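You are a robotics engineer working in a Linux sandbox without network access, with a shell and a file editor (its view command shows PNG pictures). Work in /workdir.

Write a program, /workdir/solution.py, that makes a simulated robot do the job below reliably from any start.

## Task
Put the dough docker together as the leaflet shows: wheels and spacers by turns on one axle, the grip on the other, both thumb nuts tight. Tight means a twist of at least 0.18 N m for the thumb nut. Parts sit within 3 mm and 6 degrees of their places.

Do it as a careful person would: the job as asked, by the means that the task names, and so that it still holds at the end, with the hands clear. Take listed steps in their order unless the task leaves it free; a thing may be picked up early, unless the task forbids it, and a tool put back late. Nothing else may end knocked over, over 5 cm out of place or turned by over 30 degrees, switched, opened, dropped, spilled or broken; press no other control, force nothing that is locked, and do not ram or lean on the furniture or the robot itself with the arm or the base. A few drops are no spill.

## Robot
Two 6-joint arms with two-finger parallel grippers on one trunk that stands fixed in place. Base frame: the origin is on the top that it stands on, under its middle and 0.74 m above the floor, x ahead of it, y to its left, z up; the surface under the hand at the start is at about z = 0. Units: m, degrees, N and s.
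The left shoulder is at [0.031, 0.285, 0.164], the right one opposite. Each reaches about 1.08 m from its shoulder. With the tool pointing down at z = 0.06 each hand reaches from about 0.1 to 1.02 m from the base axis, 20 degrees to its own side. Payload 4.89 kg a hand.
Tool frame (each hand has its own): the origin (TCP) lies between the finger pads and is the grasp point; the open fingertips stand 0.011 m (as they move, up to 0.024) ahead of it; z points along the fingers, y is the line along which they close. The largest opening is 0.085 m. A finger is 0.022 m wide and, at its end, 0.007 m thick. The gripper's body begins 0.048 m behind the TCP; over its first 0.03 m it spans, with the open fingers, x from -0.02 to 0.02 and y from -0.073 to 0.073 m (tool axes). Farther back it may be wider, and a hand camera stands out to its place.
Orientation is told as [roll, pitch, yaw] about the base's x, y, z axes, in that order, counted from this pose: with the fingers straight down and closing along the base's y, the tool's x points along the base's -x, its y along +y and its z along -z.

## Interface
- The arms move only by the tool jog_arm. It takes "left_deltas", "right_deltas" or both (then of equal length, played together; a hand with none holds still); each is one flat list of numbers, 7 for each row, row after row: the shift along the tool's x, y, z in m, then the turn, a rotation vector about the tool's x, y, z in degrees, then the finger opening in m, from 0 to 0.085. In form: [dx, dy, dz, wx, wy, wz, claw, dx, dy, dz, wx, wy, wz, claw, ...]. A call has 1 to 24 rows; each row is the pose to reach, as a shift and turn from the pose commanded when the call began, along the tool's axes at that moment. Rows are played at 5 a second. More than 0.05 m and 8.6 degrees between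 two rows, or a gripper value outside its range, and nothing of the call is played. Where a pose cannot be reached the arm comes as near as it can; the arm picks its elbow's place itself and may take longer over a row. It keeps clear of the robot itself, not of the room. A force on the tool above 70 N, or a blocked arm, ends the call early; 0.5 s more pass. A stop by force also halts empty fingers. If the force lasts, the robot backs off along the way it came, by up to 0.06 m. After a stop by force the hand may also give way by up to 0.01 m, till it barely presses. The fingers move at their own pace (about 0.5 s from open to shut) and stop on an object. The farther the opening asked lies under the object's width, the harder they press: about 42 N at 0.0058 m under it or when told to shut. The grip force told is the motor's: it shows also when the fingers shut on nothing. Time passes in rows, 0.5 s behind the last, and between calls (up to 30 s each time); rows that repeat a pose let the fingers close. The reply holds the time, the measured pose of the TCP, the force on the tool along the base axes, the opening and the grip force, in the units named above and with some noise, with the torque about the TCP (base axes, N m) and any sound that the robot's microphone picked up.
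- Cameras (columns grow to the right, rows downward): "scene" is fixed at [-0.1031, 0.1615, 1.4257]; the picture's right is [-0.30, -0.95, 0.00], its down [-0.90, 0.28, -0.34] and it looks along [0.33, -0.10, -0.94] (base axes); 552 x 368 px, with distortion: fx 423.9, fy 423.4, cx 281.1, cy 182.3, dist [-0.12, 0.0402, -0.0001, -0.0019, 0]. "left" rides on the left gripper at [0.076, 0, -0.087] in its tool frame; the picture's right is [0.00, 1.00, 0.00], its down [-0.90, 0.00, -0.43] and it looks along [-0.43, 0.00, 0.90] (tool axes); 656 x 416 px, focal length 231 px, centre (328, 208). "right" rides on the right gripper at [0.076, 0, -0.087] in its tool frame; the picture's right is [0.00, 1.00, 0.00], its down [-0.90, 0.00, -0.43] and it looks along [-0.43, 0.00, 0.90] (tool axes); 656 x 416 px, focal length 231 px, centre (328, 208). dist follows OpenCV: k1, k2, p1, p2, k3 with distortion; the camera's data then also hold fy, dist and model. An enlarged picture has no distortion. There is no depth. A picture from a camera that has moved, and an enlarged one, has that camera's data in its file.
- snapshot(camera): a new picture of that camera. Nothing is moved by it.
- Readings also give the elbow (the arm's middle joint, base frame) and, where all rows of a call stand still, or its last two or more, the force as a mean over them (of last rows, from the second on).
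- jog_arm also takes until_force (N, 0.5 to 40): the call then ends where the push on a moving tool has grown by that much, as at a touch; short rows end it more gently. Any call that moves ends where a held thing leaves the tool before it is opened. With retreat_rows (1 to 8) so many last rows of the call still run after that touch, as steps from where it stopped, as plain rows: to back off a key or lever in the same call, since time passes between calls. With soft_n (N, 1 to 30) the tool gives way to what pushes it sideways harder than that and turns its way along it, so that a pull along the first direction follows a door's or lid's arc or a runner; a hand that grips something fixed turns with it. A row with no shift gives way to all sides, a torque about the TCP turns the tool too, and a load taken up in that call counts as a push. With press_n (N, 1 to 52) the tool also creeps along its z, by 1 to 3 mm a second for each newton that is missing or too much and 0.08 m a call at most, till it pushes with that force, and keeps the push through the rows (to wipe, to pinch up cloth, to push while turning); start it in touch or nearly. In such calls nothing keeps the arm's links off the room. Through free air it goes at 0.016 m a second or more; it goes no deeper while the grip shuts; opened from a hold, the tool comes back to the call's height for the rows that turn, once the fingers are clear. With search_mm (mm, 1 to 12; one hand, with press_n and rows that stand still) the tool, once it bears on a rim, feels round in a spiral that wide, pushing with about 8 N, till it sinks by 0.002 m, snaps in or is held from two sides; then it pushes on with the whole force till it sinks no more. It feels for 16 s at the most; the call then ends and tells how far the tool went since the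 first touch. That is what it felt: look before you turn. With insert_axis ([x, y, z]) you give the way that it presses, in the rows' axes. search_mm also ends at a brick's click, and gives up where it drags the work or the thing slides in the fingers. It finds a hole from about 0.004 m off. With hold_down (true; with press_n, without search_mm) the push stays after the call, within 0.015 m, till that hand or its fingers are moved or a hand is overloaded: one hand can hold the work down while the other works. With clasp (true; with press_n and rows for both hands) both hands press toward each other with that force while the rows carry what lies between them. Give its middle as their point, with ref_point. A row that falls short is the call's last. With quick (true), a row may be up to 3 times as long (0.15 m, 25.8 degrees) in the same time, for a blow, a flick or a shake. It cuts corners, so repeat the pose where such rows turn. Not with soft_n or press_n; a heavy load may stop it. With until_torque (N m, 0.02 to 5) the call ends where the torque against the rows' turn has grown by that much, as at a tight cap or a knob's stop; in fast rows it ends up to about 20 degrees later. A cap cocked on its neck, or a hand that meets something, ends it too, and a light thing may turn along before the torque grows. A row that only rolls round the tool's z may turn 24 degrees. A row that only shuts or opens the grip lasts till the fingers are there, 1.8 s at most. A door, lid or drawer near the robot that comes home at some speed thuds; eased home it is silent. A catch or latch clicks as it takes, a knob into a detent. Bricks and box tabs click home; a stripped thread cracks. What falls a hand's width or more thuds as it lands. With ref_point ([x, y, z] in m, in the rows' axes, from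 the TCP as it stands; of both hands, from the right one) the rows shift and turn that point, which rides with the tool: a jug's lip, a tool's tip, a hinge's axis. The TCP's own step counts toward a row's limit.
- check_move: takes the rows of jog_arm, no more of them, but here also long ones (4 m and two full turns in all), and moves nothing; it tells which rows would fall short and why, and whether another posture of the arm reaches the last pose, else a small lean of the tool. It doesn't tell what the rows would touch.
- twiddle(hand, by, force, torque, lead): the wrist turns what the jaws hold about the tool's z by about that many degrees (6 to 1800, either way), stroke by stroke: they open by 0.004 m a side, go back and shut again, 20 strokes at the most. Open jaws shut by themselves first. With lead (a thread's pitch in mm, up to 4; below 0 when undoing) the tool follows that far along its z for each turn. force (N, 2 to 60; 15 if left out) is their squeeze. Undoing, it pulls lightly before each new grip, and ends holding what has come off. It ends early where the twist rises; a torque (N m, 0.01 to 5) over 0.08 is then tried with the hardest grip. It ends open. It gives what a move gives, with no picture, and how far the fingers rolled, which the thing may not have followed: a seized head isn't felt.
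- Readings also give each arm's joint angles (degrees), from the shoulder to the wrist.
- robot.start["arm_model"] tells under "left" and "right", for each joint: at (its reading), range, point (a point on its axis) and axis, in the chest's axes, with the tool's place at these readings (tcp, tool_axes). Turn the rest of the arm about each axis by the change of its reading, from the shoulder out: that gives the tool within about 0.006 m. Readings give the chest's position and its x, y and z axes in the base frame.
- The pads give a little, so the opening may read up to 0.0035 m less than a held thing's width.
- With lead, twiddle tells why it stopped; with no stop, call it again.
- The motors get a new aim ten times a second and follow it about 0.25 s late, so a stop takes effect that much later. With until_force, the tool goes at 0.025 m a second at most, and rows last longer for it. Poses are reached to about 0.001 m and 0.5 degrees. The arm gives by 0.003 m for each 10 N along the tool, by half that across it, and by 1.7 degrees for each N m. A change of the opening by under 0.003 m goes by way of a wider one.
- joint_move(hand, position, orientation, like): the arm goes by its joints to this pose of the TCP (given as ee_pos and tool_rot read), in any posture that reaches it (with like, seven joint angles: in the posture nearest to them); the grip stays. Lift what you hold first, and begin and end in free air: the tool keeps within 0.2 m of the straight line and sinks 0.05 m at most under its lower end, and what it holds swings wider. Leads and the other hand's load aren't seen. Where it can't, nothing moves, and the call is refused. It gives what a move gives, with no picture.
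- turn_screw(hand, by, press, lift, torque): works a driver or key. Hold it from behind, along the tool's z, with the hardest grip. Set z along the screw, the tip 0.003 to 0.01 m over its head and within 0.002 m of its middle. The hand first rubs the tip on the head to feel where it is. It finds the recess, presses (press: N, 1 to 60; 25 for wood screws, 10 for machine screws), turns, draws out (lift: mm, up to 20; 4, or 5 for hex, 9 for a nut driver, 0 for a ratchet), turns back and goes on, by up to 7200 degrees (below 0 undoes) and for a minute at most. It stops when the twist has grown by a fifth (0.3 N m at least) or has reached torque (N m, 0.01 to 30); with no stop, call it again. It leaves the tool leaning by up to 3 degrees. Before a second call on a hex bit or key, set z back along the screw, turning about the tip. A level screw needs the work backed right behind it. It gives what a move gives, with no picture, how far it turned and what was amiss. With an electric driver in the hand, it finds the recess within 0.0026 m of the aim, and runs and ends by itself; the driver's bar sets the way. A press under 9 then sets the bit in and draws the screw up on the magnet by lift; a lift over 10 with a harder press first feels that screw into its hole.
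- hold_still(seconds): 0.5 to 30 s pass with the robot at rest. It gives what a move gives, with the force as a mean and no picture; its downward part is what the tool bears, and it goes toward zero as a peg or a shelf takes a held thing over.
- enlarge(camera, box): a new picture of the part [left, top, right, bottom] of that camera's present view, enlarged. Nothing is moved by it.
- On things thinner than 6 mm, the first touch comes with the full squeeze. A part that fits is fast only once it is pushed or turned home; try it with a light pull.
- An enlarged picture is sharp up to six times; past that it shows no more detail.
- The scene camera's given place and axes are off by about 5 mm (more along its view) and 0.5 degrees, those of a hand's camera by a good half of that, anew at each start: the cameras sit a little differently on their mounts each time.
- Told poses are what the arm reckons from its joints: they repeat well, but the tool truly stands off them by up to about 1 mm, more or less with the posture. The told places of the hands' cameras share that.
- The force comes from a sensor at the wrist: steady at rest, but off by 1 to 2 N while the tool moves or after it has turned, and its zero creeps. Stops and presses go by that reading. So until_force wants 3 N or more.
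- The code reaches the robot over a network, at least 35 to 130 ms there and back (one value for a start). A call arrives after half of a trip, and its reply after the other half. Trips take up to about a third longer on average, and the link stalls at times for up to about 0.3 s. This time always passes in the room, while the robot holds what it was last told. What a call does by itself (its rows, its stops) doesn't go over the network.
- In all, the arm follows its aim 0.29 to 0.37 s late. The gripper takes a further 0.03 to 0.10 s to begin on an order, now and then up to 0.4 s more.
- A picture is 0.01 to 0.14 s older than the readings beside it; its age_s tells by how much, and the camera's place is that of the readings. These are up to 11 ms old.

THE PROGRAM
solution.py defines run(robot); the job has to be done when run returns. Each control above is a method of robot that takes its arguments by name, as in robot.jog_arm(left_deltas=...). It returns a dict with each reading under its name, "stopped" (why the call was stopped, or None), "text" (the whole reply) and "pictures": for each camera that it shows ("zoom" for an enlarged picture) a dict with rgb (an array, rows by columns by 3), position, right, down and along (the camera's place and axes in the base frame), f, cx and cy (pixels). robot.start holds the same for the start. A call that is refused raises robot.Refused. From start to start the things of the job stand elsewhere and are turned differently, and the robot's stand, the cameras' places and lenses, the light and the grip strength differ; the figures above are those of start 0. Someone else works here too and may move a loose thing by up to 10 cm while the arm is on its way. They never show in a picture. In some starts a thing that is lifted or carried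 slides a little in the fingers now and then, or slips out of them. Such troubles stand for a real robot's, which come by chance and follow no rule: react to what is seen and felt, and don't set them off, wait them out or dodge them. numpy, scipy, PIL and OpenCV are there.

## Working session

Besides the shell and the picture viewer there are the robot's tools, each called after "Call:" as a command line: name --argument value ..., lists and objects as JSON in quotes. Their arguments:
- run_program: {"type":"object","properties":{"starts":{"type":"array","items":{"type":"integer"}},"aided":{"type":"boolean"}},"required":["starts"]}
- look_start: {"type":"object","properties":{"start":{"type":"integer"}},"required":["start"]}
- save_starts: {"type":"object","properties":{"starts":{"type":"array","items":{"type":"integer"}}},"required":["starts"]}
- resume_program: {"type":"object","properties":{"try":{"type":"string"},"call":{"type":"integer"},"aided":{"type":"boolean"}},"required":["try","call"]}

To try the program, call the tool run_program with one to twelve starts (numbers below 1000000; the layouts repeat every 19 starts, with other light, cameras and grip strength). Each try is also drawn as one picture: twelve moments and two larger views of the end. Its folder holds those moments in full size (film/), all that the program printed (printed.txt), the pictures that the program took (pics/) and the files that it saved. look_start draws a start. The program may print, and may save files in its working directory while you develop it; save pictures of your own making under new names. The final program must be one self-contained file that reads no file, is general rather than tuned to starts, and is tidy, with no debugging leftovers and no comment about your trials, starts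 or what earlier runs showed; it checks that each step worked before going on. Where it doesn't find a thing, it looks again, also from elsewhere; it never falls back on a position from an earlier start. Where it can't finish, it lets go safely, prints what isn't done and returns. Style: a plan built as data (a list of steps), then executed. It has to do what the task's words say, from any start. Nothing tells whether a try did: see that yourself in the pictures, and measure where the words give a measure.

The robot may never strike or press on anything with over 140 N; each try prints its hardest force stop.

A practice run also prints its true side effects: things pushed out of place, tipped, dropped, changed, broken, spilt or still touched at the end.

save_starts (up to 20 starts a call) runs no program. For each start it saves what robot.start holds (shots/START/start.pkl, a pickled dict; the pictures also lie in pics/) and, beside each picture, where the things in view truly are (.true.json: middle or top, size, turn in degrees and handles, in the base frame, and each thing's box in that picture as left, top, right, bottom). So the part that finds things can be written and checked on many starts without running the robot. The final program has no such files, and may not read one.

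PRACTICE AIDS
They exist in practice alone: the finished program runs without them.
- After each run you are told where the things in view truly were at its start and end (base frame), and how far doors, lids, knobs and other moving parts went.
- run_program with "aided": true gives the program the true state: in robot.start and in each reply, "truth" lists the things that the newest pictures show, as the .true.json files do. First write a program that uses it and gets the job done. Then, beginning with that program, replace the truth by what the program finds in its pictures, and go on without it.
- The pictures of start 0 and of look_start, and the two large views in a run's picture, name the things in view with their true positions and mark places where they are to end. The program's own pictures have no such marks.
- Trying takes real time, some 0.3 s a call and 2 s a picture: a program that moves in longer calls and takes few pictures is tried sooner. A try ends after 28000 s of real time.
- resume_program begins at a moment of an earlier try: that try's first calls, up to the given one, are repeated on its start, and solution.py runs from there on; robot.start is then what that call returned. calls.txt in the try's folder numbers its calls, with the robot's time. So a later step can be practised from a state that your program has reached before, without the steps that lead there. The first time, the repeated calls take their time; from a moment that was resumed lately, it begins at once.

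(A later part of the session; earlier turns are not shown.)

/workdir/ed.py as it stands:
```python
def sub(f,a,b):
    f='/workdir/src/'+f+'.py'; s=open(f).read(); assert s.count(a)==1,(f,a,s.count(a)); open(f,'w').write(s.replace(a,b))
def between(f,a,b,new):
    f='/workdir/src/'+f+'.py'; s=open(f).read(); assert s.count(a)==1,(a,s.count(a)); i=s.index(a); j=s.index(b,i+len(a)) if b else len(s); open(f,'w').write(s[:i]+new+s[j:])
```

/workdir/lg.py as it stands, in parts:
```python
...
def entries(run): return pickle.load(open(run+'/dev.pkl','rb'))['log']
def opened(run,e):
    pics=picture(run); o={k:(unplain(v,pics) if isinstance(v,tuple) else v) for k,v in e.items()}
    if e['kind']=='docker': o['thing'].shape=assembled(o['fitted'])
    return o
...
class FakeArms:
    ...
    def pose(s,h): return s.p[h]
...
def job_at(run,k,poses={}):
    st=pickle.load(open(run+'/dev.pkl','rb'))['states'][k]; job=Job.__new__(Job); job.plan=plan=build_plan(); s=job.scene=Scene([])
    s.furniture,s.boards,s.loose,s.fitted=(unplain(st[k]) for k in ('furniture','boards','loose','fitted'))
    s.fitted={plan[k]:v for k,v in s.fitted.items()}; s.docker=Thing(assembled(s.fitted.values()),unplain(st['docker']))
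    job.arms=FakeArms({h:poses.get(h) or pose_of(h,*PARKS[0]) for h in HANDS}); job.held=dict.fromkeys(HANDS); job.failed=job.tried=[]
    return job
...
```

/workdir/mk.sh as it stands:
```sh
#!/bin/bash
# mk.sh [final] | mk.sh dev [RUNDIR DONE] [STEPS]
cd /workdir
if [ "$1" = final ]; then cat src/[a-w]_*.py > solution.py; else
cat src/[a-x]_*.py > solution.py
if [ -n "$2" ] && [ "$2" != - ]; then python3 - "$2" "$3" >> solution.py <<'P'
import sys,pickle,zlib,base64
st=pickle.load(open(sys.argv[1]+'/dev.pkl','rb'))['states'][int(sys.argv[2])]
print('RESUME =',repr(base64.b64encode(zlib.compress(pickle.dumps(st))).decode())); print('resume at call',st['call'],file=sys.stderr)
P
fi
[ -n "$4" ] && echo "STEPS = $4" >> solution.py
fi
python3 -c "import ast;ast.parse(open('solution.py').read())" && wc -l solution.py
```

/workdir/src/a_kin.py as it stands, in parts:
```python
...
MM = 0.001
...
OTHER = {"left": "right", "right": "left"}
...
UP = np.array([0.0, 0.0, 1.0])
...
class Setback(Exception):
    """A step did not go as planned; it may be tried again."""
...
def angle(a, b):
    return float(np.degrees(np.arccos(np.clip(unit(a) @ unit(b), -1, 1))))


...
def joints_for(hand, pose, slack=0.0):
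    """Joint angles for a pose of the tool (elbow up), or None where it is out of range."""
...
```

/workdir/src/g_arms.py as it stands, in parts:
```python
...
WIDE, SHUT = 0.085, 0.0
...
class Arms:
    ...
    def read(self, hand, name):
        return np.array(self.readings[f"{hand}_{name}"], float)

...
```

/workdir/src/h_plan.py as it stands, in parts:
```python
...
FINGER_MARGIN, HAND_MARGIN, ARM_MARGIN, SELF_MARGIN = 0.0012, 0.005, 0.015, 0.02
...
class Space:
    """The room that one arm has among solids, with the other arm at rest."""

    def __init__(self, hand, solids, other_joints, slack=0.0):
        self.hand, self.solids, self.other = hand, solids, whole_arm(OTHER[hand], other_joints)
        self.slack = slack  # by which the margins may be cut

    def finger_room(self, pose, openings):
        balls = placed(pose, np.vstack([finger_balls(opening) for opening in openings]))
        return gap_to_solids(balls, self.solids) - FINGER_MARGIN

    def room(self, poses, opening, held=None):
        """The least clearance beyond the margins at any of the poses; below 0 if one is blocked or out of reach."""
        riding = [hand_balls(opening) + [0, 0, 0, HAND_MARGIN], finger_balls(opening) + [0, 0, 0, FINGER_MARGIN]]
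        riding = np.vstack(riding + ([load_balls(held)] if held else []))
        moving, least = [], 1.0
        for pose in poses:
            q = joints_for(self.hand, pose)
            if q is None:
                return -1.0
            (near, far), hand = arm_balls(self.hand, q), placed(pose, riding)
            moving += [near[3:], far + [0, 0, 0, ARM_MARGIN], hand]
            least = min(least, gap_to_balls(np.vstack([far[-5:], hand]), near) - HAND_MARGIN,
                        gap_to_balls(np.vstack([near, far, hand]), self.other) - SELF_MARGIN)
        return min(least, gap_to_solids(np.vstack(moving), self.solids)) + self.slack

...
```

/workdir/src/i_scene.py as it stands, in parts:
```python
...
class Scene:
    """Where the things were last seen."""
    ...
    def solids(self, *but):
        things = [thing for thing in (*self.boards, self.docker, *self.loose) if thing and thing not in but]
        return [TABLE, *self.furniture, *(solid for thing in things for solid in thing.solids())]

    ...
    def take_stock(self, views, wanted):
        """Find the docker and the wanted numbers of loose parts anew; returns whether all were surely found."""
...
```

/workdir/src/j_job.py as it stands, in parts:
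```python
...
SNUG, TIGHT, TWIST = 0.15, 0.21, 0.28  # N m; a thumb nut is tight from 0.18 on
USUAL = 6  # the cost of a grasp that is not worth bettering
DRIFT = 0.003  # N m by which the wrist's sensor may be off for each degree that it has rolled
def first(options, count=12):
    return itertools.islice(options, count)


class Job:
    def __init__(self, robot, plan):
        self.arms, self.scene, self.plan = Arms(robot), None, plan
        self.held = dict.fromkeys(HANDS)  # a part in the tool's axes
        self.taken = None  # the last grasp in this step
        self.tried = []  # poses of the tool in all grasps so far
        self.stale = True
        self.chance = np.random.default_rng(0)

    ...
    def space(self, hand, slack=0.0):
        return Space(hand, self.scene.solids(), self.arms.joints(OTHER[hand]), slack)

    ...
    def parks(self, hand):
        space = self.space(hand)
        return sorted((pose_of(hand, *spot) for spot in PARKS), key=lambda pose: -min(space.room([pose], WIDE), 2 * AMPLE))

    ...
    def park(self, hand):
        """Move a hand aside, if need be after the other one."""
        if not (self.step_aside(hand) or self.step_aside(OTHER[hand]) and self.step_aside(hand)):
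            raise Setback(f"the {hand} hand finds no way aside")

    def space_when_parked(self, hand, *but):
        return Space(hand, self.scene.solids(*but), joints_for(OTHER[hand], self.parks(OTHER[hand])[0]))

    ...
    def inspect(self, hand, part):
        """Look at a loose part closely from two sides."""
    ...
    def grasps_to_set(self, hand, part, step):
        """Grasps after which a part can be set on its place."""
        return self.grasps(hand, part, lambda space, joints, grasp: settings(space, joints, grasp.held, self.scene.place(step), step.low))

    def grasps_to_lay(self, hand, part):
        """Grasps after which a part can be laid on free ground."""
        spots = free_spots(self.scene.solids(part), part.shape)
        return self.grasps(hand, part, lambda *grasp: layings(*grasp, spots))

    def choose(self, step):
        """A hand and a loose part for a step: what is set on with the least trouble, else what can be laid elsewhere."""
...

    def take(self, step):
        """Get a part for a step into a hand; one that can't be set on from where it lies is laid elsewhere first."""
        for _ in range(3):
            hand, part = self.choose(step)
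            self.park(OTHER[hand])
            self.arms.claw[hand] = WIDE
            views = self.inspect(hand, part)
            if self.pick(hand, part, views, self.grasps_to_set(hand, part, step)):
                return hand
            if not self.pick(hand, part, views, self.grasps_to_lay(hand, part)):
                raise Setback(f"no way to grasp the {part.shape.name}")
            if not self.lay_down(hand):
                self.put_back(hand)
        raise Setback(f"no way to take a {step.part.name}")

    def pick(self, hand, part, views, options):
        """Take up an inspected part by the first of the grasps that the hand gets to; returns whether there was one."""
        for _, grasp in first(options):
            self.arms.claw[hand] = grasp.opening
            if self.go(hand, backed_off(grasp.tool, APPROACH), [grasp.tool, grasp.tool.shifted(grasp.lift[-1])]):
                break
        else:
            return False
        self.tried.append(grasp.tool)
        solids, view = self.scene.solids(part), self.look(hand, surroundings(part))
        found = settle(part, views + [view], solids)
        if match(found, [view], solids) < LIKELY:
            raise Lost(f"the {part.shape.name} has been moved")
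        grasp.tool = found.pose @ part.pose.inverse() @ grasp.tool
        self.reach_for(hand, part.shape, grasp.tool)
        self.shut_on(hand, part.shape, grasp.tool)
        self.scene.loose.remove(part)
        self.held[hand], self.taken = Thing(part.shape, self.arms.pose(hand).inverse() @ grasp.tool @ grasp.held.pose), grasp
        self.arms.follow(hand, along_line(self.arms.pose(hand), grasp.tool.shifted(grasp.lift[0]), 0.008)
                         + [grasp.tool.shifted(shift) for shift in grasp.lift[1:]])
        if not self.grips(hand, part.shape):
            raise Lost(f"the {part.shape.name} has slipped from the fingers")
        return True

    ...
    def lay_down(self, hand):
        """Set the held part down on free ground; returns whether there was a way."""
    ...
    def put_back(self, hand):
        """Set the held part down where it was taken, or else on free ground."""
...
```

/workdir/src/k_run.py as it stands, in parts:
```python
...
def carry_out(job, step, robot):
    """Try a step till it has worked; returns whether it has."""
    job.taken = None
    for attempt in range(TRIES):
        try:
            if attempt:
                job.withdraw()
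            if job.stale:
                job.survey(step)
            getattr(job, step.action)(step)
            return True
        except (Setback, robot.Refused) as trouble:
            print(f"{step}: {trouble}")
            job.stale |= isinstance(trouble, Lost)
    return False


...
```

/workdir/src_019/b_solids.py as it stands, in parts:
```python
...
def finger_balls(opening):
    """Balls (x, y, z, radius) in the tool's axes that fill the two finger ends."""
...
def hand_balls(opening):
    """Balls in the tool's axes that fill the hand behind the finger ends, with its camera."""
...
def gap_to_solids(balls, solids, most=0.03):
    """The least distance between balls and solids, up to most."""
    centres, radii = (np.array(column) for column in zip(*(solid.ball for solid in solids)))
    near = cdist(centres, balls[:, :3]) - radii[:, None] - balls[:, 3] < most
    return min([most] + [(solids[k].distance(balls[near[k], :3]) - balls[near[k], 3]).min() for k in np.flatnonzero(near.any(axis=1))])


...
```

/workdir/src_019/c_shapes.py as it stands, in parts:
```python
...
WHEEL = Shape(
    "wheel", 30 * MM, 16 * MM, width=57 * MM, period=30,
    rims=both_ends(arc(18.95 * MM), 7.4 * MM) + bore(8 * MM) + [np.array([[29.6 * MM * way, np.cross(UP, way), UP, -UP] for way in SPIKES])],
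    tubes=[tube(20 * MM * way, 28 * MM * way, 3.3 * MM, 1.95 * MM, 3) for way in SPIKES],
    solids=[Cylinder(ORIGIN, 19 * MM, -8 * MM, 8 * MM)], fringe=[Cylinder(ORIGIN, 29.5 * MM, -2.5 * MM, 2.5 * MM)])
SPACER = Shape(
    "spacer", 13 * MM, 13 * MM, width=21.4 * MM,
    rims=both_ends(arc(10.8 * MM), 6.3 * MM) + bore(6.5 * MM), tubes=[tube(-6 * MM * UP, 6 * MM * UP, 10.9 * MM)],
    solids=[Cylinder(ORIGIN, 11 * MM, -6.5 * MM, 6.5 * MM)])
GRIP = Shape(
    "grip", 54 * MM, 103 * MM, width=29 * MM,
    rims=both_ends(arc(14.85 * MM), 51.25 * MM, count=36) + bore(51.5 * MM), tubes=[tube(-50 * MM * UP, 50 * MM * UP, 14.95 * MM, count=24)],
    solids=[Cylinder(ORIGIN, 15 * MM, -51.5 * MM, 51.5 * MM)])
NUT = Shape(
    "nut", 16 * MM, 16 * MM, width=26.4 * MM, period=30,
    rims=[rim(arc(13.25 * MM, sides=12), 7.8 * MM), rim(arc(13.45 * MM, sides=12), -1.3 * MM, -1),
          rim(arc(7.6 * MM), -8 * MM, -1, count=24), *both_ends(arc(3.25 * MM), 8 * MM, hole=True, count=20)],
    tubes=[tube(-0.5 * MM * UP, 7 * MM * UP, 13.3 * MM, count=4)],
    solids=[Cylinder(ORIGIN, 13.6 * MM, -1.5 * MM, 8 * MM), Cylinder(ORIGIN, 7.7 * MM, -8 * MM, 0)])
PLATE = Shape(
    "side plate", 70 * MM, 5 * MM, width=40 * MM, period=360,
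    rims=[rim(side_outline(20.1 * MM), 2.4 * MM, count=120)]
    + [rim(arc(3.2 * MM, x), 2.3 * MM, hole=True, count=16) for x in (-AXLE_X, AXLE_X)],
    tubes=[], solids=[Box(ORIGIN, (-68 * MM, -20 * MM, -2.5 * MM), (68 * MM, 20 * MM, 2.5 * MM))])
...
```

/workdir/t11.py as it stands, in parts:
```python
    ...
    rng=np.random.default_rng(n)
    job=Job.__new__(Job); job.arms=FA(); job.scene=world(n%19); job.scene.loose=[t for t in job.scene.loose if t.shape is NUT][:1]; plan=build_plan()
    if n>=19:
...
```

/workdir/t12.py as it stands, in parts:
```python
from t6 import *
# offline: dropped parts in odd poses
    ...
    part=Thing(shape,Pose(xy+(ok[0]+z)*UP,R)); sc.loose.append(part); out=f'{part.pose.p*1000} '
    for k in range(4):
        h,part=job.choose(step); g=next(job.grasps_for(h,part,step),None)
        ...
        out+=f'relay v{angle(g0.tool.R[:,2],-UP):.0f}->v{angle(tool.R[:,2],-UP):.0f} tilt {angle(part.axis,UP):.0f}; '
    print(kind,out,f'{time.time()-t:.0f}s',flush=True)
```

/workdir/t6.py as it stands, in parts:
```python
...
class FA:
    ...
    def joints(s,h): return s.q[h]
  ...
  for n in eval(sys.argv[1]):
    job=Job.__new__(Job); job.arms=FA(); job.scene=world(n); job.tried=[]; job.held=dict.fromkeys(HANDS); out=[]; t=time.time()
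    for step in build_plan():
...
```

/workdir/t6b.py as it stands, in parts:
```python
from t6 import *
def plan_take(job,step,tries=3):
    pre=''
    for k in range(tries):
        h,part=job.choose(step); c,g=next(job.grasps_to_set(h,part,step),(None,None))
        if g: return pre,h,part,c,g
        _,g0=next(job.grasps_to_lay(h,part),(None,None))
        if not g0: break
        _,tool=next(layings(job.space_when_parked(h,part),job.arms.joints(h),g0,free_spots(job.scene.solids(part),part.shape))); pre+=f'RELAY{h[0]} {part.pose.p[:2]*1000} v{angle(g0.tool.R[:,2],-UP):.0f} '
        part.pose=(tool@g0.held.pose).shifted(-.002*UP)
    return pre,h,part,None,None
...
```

```bash
cd /workdir && python3 - <<'P'
from ed import *
sub('h_plan','''        self.slack = slack  # by which the margins may be cut''','''        self.hand_margin, self.finger_margin = HAND_MARGIN - slack, FINGER_MARGIN - min(slack, MM)''')
sub('h_plan','return min(least, gap_to_solids(np.vstack(moving), self.solids)) + self.slack','return min(least, gap_to_solids(np.vstack(moving), self.solids))')
sub('h_plan','[hand_balls(opening) + [0, 0, 0, HAND_MARGIN], finger_balls(opening) + [0, 0, 0, FINGER_MARGIN]]','[hand_balls(opening) + [0, 0, 0, self.hand_margin], finger_balls(opening) + [0, 0, 0, self.finger_margin]]')
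sub('h_plan','return gap_to_solids(balls, self.solids) - FINGER_MARGIN','return gap_to_solids(balls, self.solids) - self.finger_margin')
sub('h_plan','''"""The room that one arm has among solids, with the other arm at rest."""''','''"""The room that one arm has among solids, with the other arm at rest; slack cuts the hand's margins."""''')
sub('j_job','''        return Space(hand, self.scene.solids(), self.arms.joints(OTHER[hand]), slack)''','''        return Space(hand, self.scene.solids(), self.arms.joints(OTHER[hand]), max(slack, self.slack))''')
sub('j_job','''joints_for(OTHER[hand], self.parks(OTHER[hand])[0]))''','''joints_for(OTHER[hand], self.parks(OTHER[hand])[0]), self.slack)''')
sub('j_job','''        self.taken = None  # the last grasp in this step
''','''        self.taken, self.slack = None, 0.0  # in this step: the last grasp, and by how much the margins are cut
''')
sub('k_run','job.taken = None','job.taken, job.slack = None, 0.0')
between('j_job','''    def take(self, step):''','''    def pick(self''','''    def take(self, step):
        """Get a part for a step into a hand; one that can't be set on from where it lies is laid elsewhere first."""
        for _ in range(4):
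            hand, part = self.choose(step)
            self.park(OTHER[hand])
            self.arms.claw[hand] = WIDE
            views = self.inspect(hand, part)
            if self.pick(hand, part, views, self.grasps_to_set(hand, part, step)):
                return hand
            if not self.pick(hand, part, views, self.grasps_to_lay(hand, part)):
                self.slack = min(self.slack + 2 * MM, 4 * MM)
            elif not self.lay_down(hand):
                self.put_back(hand)
        raise Setback(f"no way to take a {step.part.name}")

''')
sub('j_job','USUAL = 6 ','USUAL = 7 ')
P
sed -i 's/job.tried=\[\]/job.tried=[]; job.slack=0/' t6.py t6b.py t12.py; sed -i 's/job.failed=job.tried=\[\]/job.tried=[]; job.slack=0/' lg.py; sed -i 's/job.arms=FA(); job.scene=world(n%19);/job.arms=FA(); job.slack=0; job.scene=world(n%19);/' t11.py
python3 - <<'P'
s=open('/workdir/t6b.py').read()
s=s.replace("tries=3):\n    pre=''","tries=4):\n    pre=''; job.slack=0").replace("if not g0: break","if not g0: job.slack=min(job.slack+.002,.004); pre+='SLACK '; continue")
open('/workdir/t6b.py','w').write(s)
s=open('/workdir/t12.py').read()
i=s.index("    for k in range(4):"); j=s.index("    print(kind")
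s=s[:i]+"    pre,h,part,c,g=plan_take(job,step); out+=pre+(f'OK {h} l{angle(g.held.axis,-UP):.0f} v{angle(g.tool.R[:,2],-UP):.0f}' if g else 'NONE')\n"+s[j:]
open('/workdir/t12.py','w').write(s.replace('from t6 import','from t6b import'))
P
(python3 t6b.py "[7,8]" > tmp/a.txt 2>&1; python3 t11.py "range(19)" >> tmp/a.txt 2>&1) &  (python3 t12.py 1 sp 14; python3 t12.py 2 nu 8;  python3 t12.py 3 pl 8) > tmp/b.txt 2>&1; wait; cat tmp/a.txt tmp/b.txt
```

```text
7 whL5 | spR9 l15 v15 d5 e150 | whL7 l15 v15 d10 e151 | spR8 l15 v15 d0 e152 | whL3 | SLACK spR11 l30 v30 d0 | whL6 l15 v16 d0 e158 | grR11 l30 v60 d0 | siR4 | nuR3 | nuR4 e152 34s
8 whL5 | spR6 e151 | whL7 l15 v15 d10 | spR16 l75 v15 d14 | whL4 | whL6 l15 v15 d0 | grR3 | siR4 | nuR3 | nuR3 27s
0 [0.25 0.03] #0 left 328 z51 v45 a30 | #0 right 328 z47 v60 a20 8s
1 [0.21 0.06] #1 left 328 z51 v45D a86 | #0 left 328 z47 v60 a4 11s
2 [0.1  0.12] #0 left 328 z49 v60 a64 | #0 right 184 z47 v60 a56 12s
3 [ 0.25 -0.04] #0 left 328 z51 v45 a2 | #1 left 328 z76 v60 a12 12s
4 [0.45 0.04] #0 right 328 z49 v60 a15 | #0 left 328 z47 v60 a15 11s
5 [0.32 0.04] #0 left 328 z49 v60 a4 | #0 right 328 z44 v75 a34 9s
6 [0.42 0.04] #2 right 328 z51 v45 a17 | #0 right 328 z47 v60 a33 13s
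7 [0.2  0.03] #0 right 328 z49 v60 a1 | #0 left 328 z78 v45D a29 11s
8 [ 0.31 -0.04] #0 left 328 z51 v45 a0 | #0 left 328 z47 v60 a20 7s
9 [0.16 0.06] w2! | w2! | w2! | #3 right 328 z51 v45 a14 | #0 right 328 z107 v45D a16 28s
10 [0.19 0.12] #0 left 328 z51 v45 a15 | #0 right 328 z47 v60 a35 7s
11 [0.27 0.04] #0 right 328 z51 v45 a11 | #0 left 328 z47 v60 a1 9s
12 [ 0.26 -0.03] #0 right 328 z49 v60 a23 | #0 left 328 z47 v60 a17 8s
13 [0.18 0.  ] #0 right 328 z45 v75 a111 | #0 left 328 z47 v60 a1 10s
14 [0.18 0.04] #0 left 328 z51 v45D a87 | #0 right 328 z47 v60 a3 8s
15 [0.28 0.13] #1 right 328 z49 v60 a13 | #0 left 328 z47 v60 a37 15s
16 [0.38 0.11] #0 right 328 z51 v45 a29 | #0 right 328 z47 v60 a9 6s
17 [0.23 0.11] #0 right 328 z51 v45 a5 | #0 right 328 z47 v60 a5 9s
18 [0.38 0.16] #0 left 328 z51 v45 a2 | #0 right 328 z47 v60 a42 7s
sp [260.48  24.8   11.  ] OK left l60 v33 5s
sp [353.45  19.07  11.  ] OK left l45 v45 5s
sp [ 258.84 -148.27   23.  ] OK right l90 v0 5s
sp [ 352.6 -109.8   23. ] OK right l30 v60 5s
sp [409.65 112.39  11.  ] OK left l45 v45 4s
sp [359.7  56.5  11. ] OK left l45 v45 4s
sp [323.16 176.32  23.  ] OK left l30 v60 3s
sp [287.94 126.52  11.  ] OK left l30 v60 2s
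sp [334.49 143.55  11.  ] OK left l30 v60 2s
sp [ 277.42 -112.98   23.  ] OK right l60 v33 4s
sp [344.38 167.78  11.  ] OK left l60 v30 5s
sp [208.11  69.67  11.  ] OK left l75 v15 4s
sp [190.64  -8.89  11.  ] OK left l45 v45 4s
sp [264.13  44.75  11.  ] OK left l60 v33 5s
nu [ 301.81 -174.97   20.  ] RELAYr [ 301.81 -174.97] v30 OK left l60 v30 11s
nu [330.71 -38.61   8.  ] RELAYr [330.71 -38.61] v30 OK left l45 v45 11s
nu [334.43 -54.19  20.  ] RELAYr [334.43 -54.19] v30 OK right l45 v45 12s
nu [359.4  -90.93  20.  ] RELAYr [359.4  -90.93] v30 OK right l30 v60 13s
nu [ 337.31 -196.4    20.  ] RELAYr [ 337.31 -196.4 ] v30 OK left l45 v45 12s
nu [204.52 192.22   8.  ] RELAYl [204.52 192.22] v30 OK left l45 v45 9s
nu [390.9   56.86   8.  ] RELAYl [390.9   56.86] v30 OK left l60 v30 15s
nu [284.48  96.26   8.  ] RELAYl [284.48  96.26] v30 OK left l45 v45 9s
pl [255.63   8.37   2.5 ] OK left l0 v0 0s
pl [313.86 235.28  14.5 ] OK left l0 v0 0s
pl [164.61 -65.36   2.5 ] OK right l0 v0 0s
pl [164.01  89.94   2.5 ] SLACK SLACK SLACK SLACK NONE 8s
pl [398.79  31.46   2.5 ] OK left l0 v0 0s
pl [195.62   6.3    2.5 ] SLACK SLACK SLACK SLACK NONE 9s
pl [164.32  44.15   2.5 ] OK left l0 v0 0s
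pl [357.31 218.82  14.5 ] OK left l0 v0 0s
```

```bash
cd /workdir && cat > t18.py <<'P'
from lg import *
import resource
def mem(): return resource.getrusage(0).ru_maxrss//1024
run=sys.argv[1]; print('import',mem())
e=[e for e in entries(run) if e['kind']=='stock'][int(sys.argv[2])]; print('log',mem()); o=opened(run,e); print('views',len(o['views']),mem())
sc=Scene(o['furniture'][3:]); t=time.time()
print(sc.take_stock(o['views'],{GRIP:1,PLATE:1,WHEEL:4,SPACER:3,NUT:2}),mem(),time.time()-t)
old=o['things']
for t in [*sc.boards,sc.docker,*sc.loose]:
    d=min(np.linalg.norm(t.pose.p-u.pose.p) for u in old); print(t.shape.name,f'{d*1000:.1f}',end='; ')
P
python3 t18.py runs/019_start104 0; echo; python3 t18.py runs/019_start102 0
```

```text
import 98
log 99
views 12 224
True 345 38.19325304031372
board 0.0; board 0.0; frame 0.0; grip 0.1; side plate 0.0; wheel 0.0; wheel 0.0; wheel 0.0; wheel 0.0; spacer 0.1; spacer 0.0; spacer 0.1; nut 0.0; nut 0.0; 
import 98
log 100
views 12 226
True 346 36.922006607055664
board 0.0; board 0.0; frame 0.0; grip 0.1; side plate 0.0; wheel 0.0; wheel 0.0; wheel 0.0; wheel 0.0; spacer 0.0; spacer 0.0; spacer 0.0; nut 0.0; nut 0.0; 
```

```bash
cd /workdir && ./mk.sh dev
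```

```text
2157 solution.py
```

Call:
run_program --starts '[118,122,123,132,121,114,116]' --aided true

```text
start 118: the program ran to its end; ended at 831 s after 534 calls; force stops 0; side effects: none; picture: runs/022_start118/film.png
truly, at the start (base frame, m): docker frame middle [0.445, 0.036, 0.063], turned 95.0 degrees; spiked wheel middle [0.206, 0.348, 0.016], turned 10.0 degrees; spacer middle [0.348, -0.02, 0.007], turned -19.0 degrees; spiked wheel middle [0.271, 0.26, 0.02], turned -120.0 degrees; spacer middle [0.119, -0.078, 0.007], turned 180.0 degrees; spiked wheel middle [0.335, 0.384, 0.011], turned 80.0 degrees; spacer middle [0.277, -0.246, 0.019], turned 9.0 degrees; spiked wheel middle [0.399, 0.234, 0.02], turned 135.0 degrees; wooden grip middle [0.357, -0.223, 0.064], turned -89.0 degrees; side plate middle [0.441, -0.152, 0.027], turned -89.0 degrees; thumb nut middle [0.297, -0.09, 0.02], turned -6.0 degrees; thumb nut middle [0.35, -0.127, 0.02], turned -114.0 degrees; dough docker leaflet middle [0.607, 0.023, 0.133], turned -88.0 degrees; drying board middle [0.345, 0.26, 0.006], turned -88.0 degrees; drying board middle [0.356, -0.168, 0.019], turned -89.0 degrees; rack foot middle [0.645, 0.45, 0.013], turned -90.0 degrees
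truly, at the end (base frame, m): docker frame middle [0.444, 0.037, 0.063], turned 91.0 degrees; spiked wheel middle [0.445, -0.011, 0.1], turned 78.0 degrees; spacer middle [0.445, -0.011, 0.085], turned 0.0 degrees; spiked wheel middle [0.445, -0.011, 0.013], turned -134.0 degrees; spacer middle [0.445, -0.011, 0.027], turned -143.0 degrees; spiked wheel middle [0.445, -0.011, 0.071], turned 33.0 degrees; spacer middle [0.445, -0.011, 0.056], turned 53.0 degrees; spiked wheel middle [0.445, -0.011, 0.042], turned 153.0 degrees; wooden grip middle [0.442, 0.085, 0.057], turned -119.0 degrees; side plate middle [0.444, 0.037, 0.112], turned 91.0 degrees; thumb nut middle [0.445, -0.011, 0.122], turned -7.0 degrees; thumb nut middle [0.443, 0.085, 0.122], turned -180.0 degrees; drying board middle [0.345, 0.26, 0.006], turned -88.0 degrees; rack foot middle [0.645, 0.45, 0.013], turned -90.0 degrees; drying board middle [0.356, -0.168, 0.019], turned -89.0 degrees
534 end after 11 steps; sim 830 cpu 138 real 1829 mem 356

start 122: the program ran to its end; ended at 420 s after 279 calls; force stops 0; side effects: none; picture: runs/022_start122/film.png
truly, at the start (base frame, m): docker frame middle [0.308, -0.039, 0.063], turned 0.0 degrees; spiked wheel middle [0.305, 0.337, 0.008], turned 85.0 degrees; spacer middle [0.269, -0.094, 0.01], turned -12.0 degrees; spiked wheel middle [0.182, 0.199, 0.008], turned -79.0 degrees; spacer middle [0.122, -0.12, 0.007], turned 122.0 degrees; spiked wheel middle [0.332, 0.206, 0.02], turned -88.0 degrees; spacer middle [0.169, -0.272, 0.007], turned -123.0 degrees; spiked wheel middle [0.339, 0.107, 0.02], turned 4.0 degrees; wooden grip middle [0.36, -0.272, 0.064], turned -91.0 degrees; side plate middle [0.446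, -0.204, 0.027], turned -91.0 degrees; thumb nut middle [0.358, -0.122, 0.02], turned -133.0 degrees; thumb nut middle [0.333, -0.172, 0.02], turned -109.0 degrees; dough docker leaflet middle [0.606, -0.016, 0.133], turned -90.0 degrees; drying board middle [0.361, 0.179, 0.006], turned -88.0 degrees; drying board middle [0.361, -0.217, 0.019], turned -91.0 degrees; rack foot middle [0.645, 0.4, 0.013], turned -90.0 degrees
truly, at the end (base frame, m): docker frame middle [0.308, -0.037, 0.063], turned -1.0 degrees; spiked wheel middle [0.305, 0.337, 0.008], turned 85.0 degrees; spacer middle [0.378, -0.206, 0.019], turned 12.0 degrees; spiked wheel middle [0.26, -0.036, 0.013], turned -2.0 degrees; spacer middle [0.26, -0.036, 0.027], turned 73.0 degrees; spiked wheel middle [0.261, -0.036, 0.071], turned -61.0 degrees; spacer middle [0.26, -0.036, 0.056], turned -100.0 degrees; spiked wheel middle [0.261, -0.036, 0.042], turned 29.0 degrees; wooden grip middle [0.36, -0.272, 0.064], turned -91.0 degrees; side plate middle [0.446, -0.204, 0.027], turned -91.0 degrees; thumb nut middle [0.358, -0.122, 0.02], turned -133.0 degrees; thumb nut middle [0.333, -0.172, 0.02], turned -109.0 degrees; drying board middle [0.361, -0.217, 0.019], turned -91.0 degrees; drying board middle [0.361, 0.179, 0.006], turned -88.0 degrees; dough docker leaflet middle [0.606, -0.016, 0.133], turned -90.0 degrees; rack foot middle [0.645, 0.4, 0.013], turned -90.0 degrees
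199 slide on: spacer, wheel axle, 79 mm up: the frame is not where it was
230 slide on: spacer, wheel axle, 79 mm up: the right hand did not arrive: stopped in row 17 (right hand): the held thing left the tool; the commanded pose is now the measured one
279 Traceback (most recent call last):
  File "solution.py", line 2153, in run
    try: final_run(Counted(robot))
         ~~~~~~~~~^^^^^^^^^^^^^^^^
  File "solution.py", line 2007, in run
    while todo and carry_out(job, todo[0], robot):
                   ~~~~~~~~~^^^^^^^^^^^^^^^^^^^^^
  File "solution.py", line 2139, in limited
    return inner(job, step, robot)
  File "solution.py", line 2078, in g
    out = f(*a, **k); after(out, *a, **k); return out
  File "solution.py", line 1995, in carry_out
    job.survey(step)
    ~~~~~~~~~~^^^^^^
  File "solution.py", line 1591, in survey
    self.look_again(step)
    ~~~~~~~~~~~~~~~^^^^^^
  File "solution.py", line 1658, in look_again
    self.sits_on_axle(hand, step, aslant=True)
    ~~~~~~~~~~~~~~~~~^^^^^^^^^^^^^^^^^^^^^^^^^
  File "solution.py", line 1652, in sits_on_axle
    self.scene.loose += [found] * (score > SURE)
                        ~~~~~~~~^~~~~~~~~~~~~~~~
TypeError: can't multiply sequence by non-int of type 'numpy.bool'

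279 end after 5 steps; sim 420 cpu 136 real 661 mem 362

start 123: the program ran to its end; ended at 831 s after 586 calls; force stops 0; side effects: none; picture: runs/022_start123/film.png
truly, at the start (base frame, m): docker frame middle [0.158, 0.06, 0.063], turned -14.0 degrees; spiked wheel middle [0.278, 0.422, 0.01], turned 171.0 degrees; spacer middle [0.313, 0.083, 0.007], turned 124.0 degrees; spiked wheel middle [0.271, 0.21, 0.02], turned 79.0 degrees; spacer middle [0.309, 0.026, 0.007], turned 147.0 degrees; spiked wheel middle [0.358, 0.39, 0.016], turned -24.0 degrees; spacer middle [0.246, -0.166, 0.019], turned -166.0 degrees; spiked wheel middle [0.379, 0.228, 0.02], turned -70.0 degrees; wooden grip middle [0.33, -0.18, 0.064], turned 39.0 degrees; side plate middle [0.434, -0.11, 0.027], turned -86.0 degrees; thumb nut middle [0.355, -0.062, 0.02], turned -172.0 degrees; thumb nut middle [0.335, -0.125, 0.02], turned -86.0 degrees; dough docker leaflet middle [0.606, 0.084, 0.133], turned -88.0 degrees; drying board middle [0.35, -0.131, 0.019], turned -86.0 degrees; rack foot middle [0.645, 0.5, 0.013], turned -90.0 degrees; drying board middle [0.342, 0.283, 0.006], turned -100.0 degrees
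truly, at the end (base frame, m): docker frame middle [0.163, 0.06, 0.063], turned -15.0 degrees; spiked wheel middle [0.117, 0.072, 0.071], turned 150.0 degrees; spacer middle [0.117, 0.072, 0.085], turned 94.0 degrees; spiked wheel middle [0.117, 0.072, 0.042], turned 59.0 degrees; spacer middle [0.117, 0.072, 0.027], turned 131.0 degrees; spiked wheel middle [0.117, 0.072, 0.1], turned -45.0 degrees; spacer middle [0.117, 0.072, 0.056], turned -150.0 degrees; spiked wheel middle [0.117, 0.073, 0.013], turned -91.0 degrees; wooden grip middle [0.21, 0.047, 0.057], turned 79.0 degrees; side plate middle [0.164, 0.06, 0.112], turned -15.0 degrees; thumb nut middle [0.21, 0.047, 0.122], turned -136.0 degrees; thumb nut middle [0.117, 0.072, 0.122], turned -104.0 degrees; drying board middle [0.342, 0.283, 0.006], turned -100.0 degrees; rack foot middle [0.645, 0.5, 0.013], turned -90.0 degrees; drying board middle [0.35, -0.131, 0.019], turned -86.0 degrees
586 end after 11 steps; sim 831 cpu 134 real 2365 mem 361

start 132: the program ran to its end; ended at 1362 s after 937 calls; force stops 0; side effects: none; picture: runs/022_start132/film.png
truly, at the start (base frame, m): docker frame middle [0.375, 0.16, 0.063], turned -48.0 degrees; spacer middle [0.259, 0.004, 0.019], turned -136.0 degrees; spiked wheel middle [0.232, 0.311, 0.02], turned -164.0 degrees; spacer middle [0.258, -0.126, 0.019], turned 14.0 degrees; spiked wheel middle [0.381, 0.428, 0.02], turned -131.0 degrees; spacer middle [0.174, -0.194, 0.007], turned 143.0 degrees; spiked wheel middle [0.371, 0.3, 0.02], turned -60.0 degrees; wooden grip middle [0.394, -0.175, 0.064], turned 133.0 degrees; side plate middle [0.44, -0.065, 0.027], turned -90.0 degrees; thumb nut middle [0.288, 0.03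, 0.012], turned -156.0 degrees; thumb nut middle [0.33, -0.024, 0.02], turned -62.0 degrees; dough docker leaflet middle [0.607, 0.13, 0.133], turned -92.0 degrees; drying board middle [0.355, -0.08, 0.019], turned -90.0 degrees; rack foot middle [0.645, 0.55, 0.013], turned -90.0 degrees; drying board middle [0.354, 0.349, 0.006], turned -93.0 degrees
truly, at the end (base frame, m): docker frame middle [0.378, 0.159, 0.063], turned -50.0 degrees; spiked wheel middle [0.348, 0.195, 0.1], turned -50.0 degrees; spiked wheel middle [0.347, 0.196, 0.013], turned -154.0 degrees; spiked wheel middle [0.348, 0.195, 0.042], turned -155.0 degrees; spiked wheel middle [0.348, 0.195, 0.071], turned -65.0 degrees; wooden grip middle [0.41, 0.122, 0.057], turned -168.0 degrees; side plate middle [0.379, 0.159, 0.112], turned -50.0 degrees; thumb nut middle [0.288, 0.03, 0.012], turned -156.0 degrees; thumb nut middle [0.348, 0.196, 0.122], turned -102.0 degrees; drying board middle [0.354, 0.349, 0.006], turned -93.0 degrees; rack foot middle [0.645, 0.55, 0.013], turned -90.0 degrees
135 slide on: wheel, wheel axle, 34 mm up: the wheel has been moved
533 screw on: nut, grip axle, 114 mm up: no nut was found
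615 screw on: nut, grip axle, 114 mm up: no nut was found
695 screw on: nut, grip axle, 114 mm up: no nut was found
775 screw on: nut, grip axle, 114 mm up: no nut was found
855 screw on: nut, grip axle, 114 mm up: no nut was found
935 screw on: nut, grip axle, 114 mm up: no nut was found
937 NOT done, screw on: nut, grip axle, 114 mm up
937 end after 10 steps; sim 1362 cpu 461 real 2230 mem 583

start 121: the program ran to its end; ended at 812 s after 544 calls; force stops 0; side effects: none; picture: runs/022_start121/film.png
truly, at the start (base frame, m): docker frame middle [0.198, 0.032, 0.063], turned 59.0 degrees; spiked wheel middle [0.207, 0.247, 0.02], turned -120.0 degrees; spiked wheel middle [0.158, 0.159, 0.016], turned -99.0 degrees; spacer middle [0.07, -0.186, 0.007], turned -123.0 degrees; spiked wheel middle [0.384, 0.281, 0.02], turned -151.0 degrees; spacer middle [0.133, -0.212, 0.007], turned -128.0 degrees; spiked wheel middle [0.337, 0.163, 0.02], turned -110.0 degrees; wooden grip middle [0.334, -0.372, 0.014], turned -171.0 degrees; side plate middle [0.382, -0.179, 0.027], turned -87.0 degrees; thumb nut middle [0.261, -0.138, 0.02], turned -73.0 degrees; thumb nut middle [0.251, -0.195, 0.02], turned 41.0 degrees; dough docker leaflet middle [0.555, 0.03, 0.133], turned -90.0 degrees; drying board middle [0.302, 0.243, 0.006], turned -97.0 degrees; rack foot middle [0.595, 0.45, 0.013], turned -90.0 degrees
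truly, at the end (base frame, m): docker frame middle [0.193, 0.033, 0.063], turned 55.0 degrees; spiked wheel middle [0.165, -0.006, 0.042], turned -110.0 degrees; spiked wheel middle [0.165, -0.006, 0.1], turned -122.0 degrees; spiked wheel middle [0.166, -0.007, 0.071], turned -153.0 degrees; spiked wheel middle [0.165, -0.006, 0.013], turned -125.0 degrees; wooden grip middle [0.22, 0.073, 0.057], turned -153.0 degrees; side plate middle [0.193, 0.033, 0.112], turned 55.0 degrees; thumb nut middle [0.165, -0.007, 0.122], turned -17.0 degrees; thumb nut middle [0.22, 0.072, 0.122], turned -38.0 degrees; drying board middle [0.302, 0.243, 0.006], turned -97.0 degrees; rack foot middle [0.595, 0.45, 0.013], turned -90.0 degrees; drying board middle [0.298, -0.198, 0.019], turned -87.0 degrees
544 end after 11 steps; sim 812 cpu 143 real 1992 mem 356

start 114: the program ran to its end; ended at 843 s after 541 calls; force stops 0; side effects: none; picture: runs/022_start114/film.png
truly, at the start (base frame, m): docker frame middle [0.251, 0.029, 0.063], turned -100.0 degrees; spiked wheel middle [0.293, 0.357, 0.02], turned 64.0 degrees; spacer middle [0.179, -0.15, 0.007], turned -137.0 degrees; spiked wheel middle [0.211, 0.171, 0.02], turned 73.0 degrees; spacer middle [0.3, -0.148, 0.019], turned 77.0 degrees; spiked wheel middle [0.39, 0.348, 0.02], turned -158.0 degrees; spacer middle [0.146, -0.092, 0.007], turned 116.0 degrees; spiked wheel middle [0.346, 0.178, 0.02], turned 6.0 degrees; wooden grip middle [0.326, -0.348, 0.014], turned -1.0 degrees; side plate middle [0.44, -0.165, 0.027], turned -90.0 degrees; thumb nut middle [0.382, -0.098, 0.02], turned -129.0 degrees; thumb nut middle [0.389, -0.145, 0.02], turned -78.0 degrees; dough docker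 leaflet middle [0.605, 0.03, 0.133], turned -90.0 degrees; drying board middle [0.339, 0.255, 0.006], turned -94.0 degrees; rack foot middle [0.645, 0.45, 0.013], turned -90.0 degrees; drying board middle [0.355, -0.18, 0.019], turned -90.0 degrees
truly, at the end (base frame, m): docker frame middle [0.25, 0.029, 0.063], turned -104.0 degrees; spiked wheel middle [0.262, 0.075, 0.071], turned 63.0 degrees; spiked wheel middle [0.261, 0.075, 0.042], turned 64.0 degrees; spiked wheel middle [0.262, 0.075, 0.1], turned 153.0 degrees; spacer middle [0.262, 0.075, 0.085], turned 75.0 degrees; spiked wheel middle [0.262, 0.075, 0.013], turned -14.0 degrees; wooden grip middle [0.238, -0.017, 0.057], turned 40.0 degrees; side plate middle [0.25, 0.029, 0.112], turned -104.0 degrees; thumb nut middle [0.262, 0.076, 0.122], turned -42.0 degrees; thumb nut middle [0.238, -0.017, 0.122], turned -9.0 degrees; drying board middle [0.339, 0.255, 0.006], turned -94.0 degrees; rack foot middle [0.645, 0.45, 0.013], turned -90.0 degrees; drying board middle [0.355, -0.18, 0.019], turned -90.0 degrees
541 end after 11 steps; sim 843 cpu 135 real 1952 mem 360

start 116: the program ran to its end; ended at 518 s after 325 calls; force stops 0; side effects: none; picture: runs/022_start116/film.png
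truly, at the start (base frame, m): docker frame middle [0.095, 0.123, 0.063], turned -94.0 degrees; spiked wheel middle [0.168, 0.346, 0.015], turned 127.0 degrees; spacer middle [0.279, 0.111, 0.007], turned 73.0 degrees; spiked wheel middle [0.23, 0.242, 0.02], turned -79.0 degrees; spacer middle [0.255, -0.173, 0.019], turned -20.0 degrees; spiked wheel middle [0.348, 0.421, 0.008], turned -135.0 degrees; spacer middle [0.242, -0.239, 0.019], turned -1.0 degrees; spiked wheel middle [0.326, 0.219, 0.02], turned -9.0 degrees; wooden grip middle [0.393, -0.236, 0.064], turned 135.0 degrees; side plate middle [0.394, -0.134, 0.027], turned -91.0 degrees; thumb nut middle [0.355, 0.005, 0.008], turned 9.0 degrees; thumb nut middle [0.304, -0.156, 0.02], turned 94.0 degrees; dough docker leaflet middle [0.557, 0.106, 0.133], turned -92.0 degrees; drying board middle [0.305, 0.29, 0.006], turned -90.0 degrees; rack foot middle [0.595, 0.5, 0.013], turned -90.0 degrees; drying board middle [0.309, -0.147, 0.019], turned -91.0 degrees
truly, at the end (base frame, m): docker frame middle [0.095, 0.121, 0.063], turned -94.0 degrees; spiked wheel middle [0.183, 0.165, 0.011], turned 79.0 degrees; spiked wheel middle [0.098, 0.169, 0.013], turned -79.0 degrees; spiked wheel middle [0.099, 0.169, 0.071], turned 161.0 degrees; spacer middle [0.098, 0.169, 0.085], turned 158.0 degrees; spiked wheel middle [0.098, 0.169, 0.042], turned 27.0 degrees; wooden grip middle [0.393, -0.236, 0.064], turned 135.0 degrees; side plate middle [0.394, -0.134, 0.027], turned -91.0 degrees; thumb nut middle [0.355, 0.005, 0.008], turned 9.0 degrees; thumb nut middle [0.304, -0.156, 0.02], turned 94.0 degrees; drying board middle [0.305, 0.29, 0.006], turned -90.0 degrees; drying board middle [0.309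, -0.147, 0.019], turned -91.0 degrees; dough docker leaflet middle [0.557, 0.106, 0.133], turned -92.0 degrees
31 slide on: wheel, wheel axle, 5 mm up: the wheel has been moved
276 slide on: wheel, wheel axle, 92 mm up: the left hand did not arrive: stopped in row 7 (left hand): the held thing left the tool; the commanded pose is now the measured one
325 Traceback (most recent call last):
  File "solution.py", line 2153, in run
    try: final_run(Counted(robot))
         ~~~~~~~~~^^^^^^^^^^^^^^^^
  File "solution.py", line 2007, in run
    while todo and carry_out(job, todo[0], robot):
                   ~~~~~~~~~^^^^^^^^^^^^^^^^^^^^^
  File "solution.py", line 2139, in limited
    return inner(job, step, robot)
  File "solution.py", line 2078, in g
    out = f(*a, **k); after(out, *a, **k); return out
  File "solution.py", line 1995, in carry_out
    job.survey(step)
    ~~~~~~~~~~^^^^^^
  File "solution.py", line 1591, in survey
    self.look_again(step)
    ~~~~~~~~~~~~~~~^^^^^^
  File "solution.py", line 1658, in look_again
    self.sits_on_axle(hand, step, aslant=True)
    ~~~~~~~~~~~~~~~~~^^^^^^^^^^^^^^^^^^^^^^^^^
  File "solution.py", line 1652, in sits_on_axle
    self.scene.loose += [found] * (score > SURE)
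                        ~~~~~~~~^~~~~~~~~~~~~~~~
TypeError: can't multiply sequence by non-int of type 'numpy.bool'

325 end after 6 steps; sim 518 cpu 191 real 806 mem 365
```

```bash
cd /workdir && ls runs | tail -8; grep -v "roll " runs/022_start122/log.txt | tail -42 | cut -c1-230 | grep -v "^ "; echo; grep -v "roll " runs/022_start116/log.txt | cut -c1-230 | grep -v "^ " | tail -22; echo; grep "stock\|>>>" runs/022_start132/log.txt | cut -c1-250
```

```text
021_start111
022_start114
022_start116
022_start118
022_start121
022_start122
022_start123
022_start132
[175 270s] >>> done, slide on: wheel, wheel axle, 63 mm up
[184 284s] inspect right spacer [268.5 -93.2  13.7] tilt 89 yaw -11.7 m 0.90 err [-0.5  0.8  3.7] ttilt 90
[192 297s] took right lean 75 from vertical 17 opening 21.6 grip 37.7
[195 300s] docker 1 [307.5 -35.8   0.8] yaw -1.1 n 240 m 0.77 err [-0.5  1.2  0.3] ttilt 0
[198 305s] in hand shift [ 2.6  0.7 -0.1] turn [-0.3  1.7 -0.5] m 0.95
[199 305s] >>> slide on: spacer, wheel axle, 79 mm up: the frame is not where it was
[230 342s] SOUND heard thud
[230 342s] STOP stopped in row 17 (right hand): the held thing left the tool; the commanded pose is now the measured one
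[230 342s] >>> slide on: spacer, wheel axle, 79 mm up: the right hand did not arrive: stopped in row 17 (right hand): the held thing left the tool; the commanded pose is now the measured one
[270 379s] stock True do(308,-37,1) gr(360,-271,65) si(445,-202,29) wh(305,337,9) sp(377,-205,21) nu(357,-121,21) nu(332,-171,21)
[273 412s] docker 1 [309.  -36.5   1.2] yaw -1.1 n 188 m 0.67 err [1.  0.5 0.7] ttilt 0
[273 412s] on axle [-0.  -0.  -2.5] tilt 0.1 m 0.09
[276 416s] docker 2 [307.2 -37.    3.8] yaw -1.1 n 207 m 0.44 err [-0.8 -0.   3.3] ttilt 0
[276 416s] on axle [-0.1  0.  -1. ] tilt 0.2 m 0.10
[279 420s] docker 3 [307.3 -37.4   2.9] yaw -0.4 n 170 m 0.49 err [-0.7 -0.4  2.4] ttilt 0
[279 420s] on axle [ 0.3  0.4 -0.7] tilt 0.9 m 0.08
[279 420s] >>> Traceback (most recent call last):
TypeError: can't multiply sequence by non-int of type 'numpy.bool'

[279 420s] >>> end after 5 steps; sim 420 cpu 136 real 661 mem 362

[246 396s] in hand shift [-0.1  0.3 -2.7] turn [-0.2  2.3  0.1] m 0.89
[247 396s] docker 2 [ 95.6 121.    1. ] yaw -94.0 n 181 m 0.52 err [0.6 0.  0.5] ttilt 0
[250 404s] felt down to 82.2 short [-0.5  0.5  4.2] F [0.4 0.1 1. ] touch
[255 410s] docker 1 [ 95.6 120.7   0.8] yaw -93.8 n 233 m 0.64 err [ 0.6 -0.3  0.3] ttilt 0
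[255 410s] on axle [-0.   0.3 -0.3] tilt 1.5 m 0.66
[255 410s] >>> done, slide on: spacer, wheel axle, 79 mm up
[266 423s] inspect left wheel [167.8 345.3  15. ] tilt 25 yaw 10.4 m 0.69 err [-0.2 -0.7 -0. ] ttilt 25
[274 435s] took left lean 60 from vertical 37 opening 58.9 grip 24.0
[276 439s] SOUND heard thud
[276 439s] STOP stopped in row 7 (left hand): the held thing left the tool; the commanded pose is now the measured one
[276 439s] >>> slide on: wheel, wheel axle, 92 mm up: the left hand did not arrive: stopped in row 7 (left hand): the held thing left the tool; the commanded pose is now the measured one
[314 475s] stock True do(96,120,0) gr(394,-236,65) si(394,-135,29) wh(183,165,12) nu(355,5,8) nu(304,-157,20)
[319 511s] docker 1 [ 95.2 120.5  -0. ] yaw -93.8 n 161 m 0.74 err [ 0.2 -0.5 -0.5] ttilt 0
[319 511s] on axle [ 0.1  0.  -3. ] tilt 0.1 m 0.12
[322 514s] docker 2 [ 95.2 120.6  -0. ] yaw -93.9 n 171 m 0.73 err [ 0.2 -0.4 -0.5] ttilt 0
[322 514s] on axle [ 0.2  0.1 -1.9] tilt 0.1 m 0.09
[325 518s] docker 3 [ 95.3 120.9   0.4] yaw -93.9 n 163 m 0.70 err [ 0.3 -0.1 -0.1] ttilt 0
[325 518s] on axle [-0.1  0.1 -2.3] tilt 0.6 m 0.08
[325 518s] >>> Traceback (most recent call last):
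TypeError: can't multiply sequence by non-int of type 'numpy.bool'

[325 518s] >>> end after 6 steps; sim 518 cpu 191 real 806 mem 365

[19 18s] stock False fr(376,160,1) gr(394,-175,64) si(440,-65,28) wh(225,441,17) wh(232,311,21) wh(382,428,20) wh(372,300,21) sp(260,4,19) sp(258,-126,19) sp(173,-194,7) nu(331,-24,20)
[59 83s] stock False fr(376,160,1) gr(394,-175,64) si(440,-66,28) wh(225,442,17) wh(232,310,20) wh(382,428,21) wh(372,300,20) sp(260,4,19) sp(174,-194,7) sp(259,-126,19) nu(330,-24,20)
[90 156s] >>> done, slide on: wheel, wheel axle, 5 mm up
[121 202s] >>> done, slide on: spacer, wheel axle, 21 mm up
[135 220s] >>> slide on: wheel, wheel axle, 34 mm up: the wheel has been moved
[175 256s] stock False do(376,160,1) gr(395,-175,63) si(440,-65,27) wh(355,378,21) wh(226,441,17) wh(372,300,21) sp(260,4,19) sp(173,-194,7) nu(330,-24,20) nu(288,34,13)
[215 322s] stock False do(376,160,0) gr(394,-175,64) si(440,-66,28) wh(355,378,20) wh(225,442,16) wh(372,300,20) sp(260,4,19) sp(173,-195,7) nu(330,-24,20)
[246 390s] >>> done, slide on: wheel, wheel axle, 34 mm up
[275 425s] >>> done, slide on: spacer, wheel axle, 50 mm up
[304 459s] >>> done, slide on: wheel, wheel axle, 63 mm up
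[335 500s] >>> done, slide on: spacer, wheel axle, 79 mm up
[370 547s] >>> done, slide on: wheel, wheel axle, 92 mm up
[401 590s] >>> done, slide on: grip, grip axle, 5 mm up
[429 623s] >>> done, slide on: side plate, axles, 109 mm up
[533 791s] >>> done, screw on: nut, wheel axle, 114 mm up
[533 791s] >>> screw on: nut, grip axle, 114 mm up: no nut was found
[575 835s] stock False do(379,159,1) nu(289,30,6)
[615 894s] stock False do(379,158,1)
[615 894s] >>> screw on: nut, grip axle, 114 mm up: no nut was found
[655 960s] stock False do(379,159,1) nu(288,36,3)
[695 1013s] stock False do(379,159,0)
[695 1013s] >>> screw on: nut, grip axle, 114 mm up: no nut was found
[735 1067s] stock False do(379,159,1) nu(289,31,10)
[775 1117s] stock False do(379,159,1)
[775 1117s] >>> screw on: nut, grip axle, 114 mm up: no nut was found
[815 1173s] stock False do(379,159,1) nu(289,30,5)
[855 1222s] stock False do(379,159,1)
[855 1222s] >>> screw on: nut, grip axle, 114 mm up: no nut was found
[895 1281s] stock False do(379,159,1) nu(-32,495,1)
[935 1337s] stock False do(379,159,1)
[935 1337s] >>> screw on: nut, grip axle, 114 mm up: no nut was found
[937 1362s] >>> NOT done, screw on: nut, grip axle, 114 mm up
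[937 1362s] >>> end after 10 steps; sim 1362 cpu 461 real 2230 mem 583
```

```bash
cd /workdir && grep -h "SEARCH\|WRUNG\|felt something\|CHECK\|SOUND" runs/022_*/log.txt | cut -c1-170; grep -c "" runs/022_*/log.txt; grep -h "touch$" runs/022_*/log.txt | awk '{print $6}' | sort -n | tr '\n' ' '
```

```text
[404 617s] WRUNG True 0.23
[493 768s] WRUNG False 0.03
[504 785s] WRUNG False 0.00
[530 824s] WRUNG True 0.26
[276 439s] SOUND heard thud
[396 610s] WRUNG True 0.31
[515 803s] WRUNG False 0.24
[523 813s] WRUNG True 0.32
[404 599s] WRUNG True 0.39
[525 785s] WRUNG False 0.30
[533 796s] WRUNG True 0.33
[230 342s] SOUND heard thud
[387 551s] WRUNG True 0.40
[453 644s] WRUNG False 0.02
[464 659s] WRUNG False -0.01
[475 676s] WRUNG False 0.00
[486 691s] WRUNG False 0.03
[497 707s] WRUNG False 0.01
[508 723s] WRUNG False 0.04
[519 739s] WRUNG False 0.03
[530 755s] WRUNG False 0.04
[541 771s] WRUNG False 0.02
[552 787s] WRUNG False 0.03
[574 813s] WRUNG True 0.42
[526 780s] WRUNG True 0.36
runs/022_start114/log.txt:207
runs/022_start116/log.txt:98
runs/022_start118/log.txt:200
runs/022_start121/log.txt:207
runs/022_start122/log.txt:88
runs/022_start123/log.txt:251
runs/022_start132/log.txt:161
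5.5 5.7 6.3 6.4 6.8 33.5 48.8 49.8 50.7 51.2 51.7 62.5 63.3 63.4 82.2 91.6 106.5 106.7 106.8 106.9 107.4 107.4 110.0 110.3 119.4 119.5 119.6 119.6 119.9 120.1 122.7 123.5 
```

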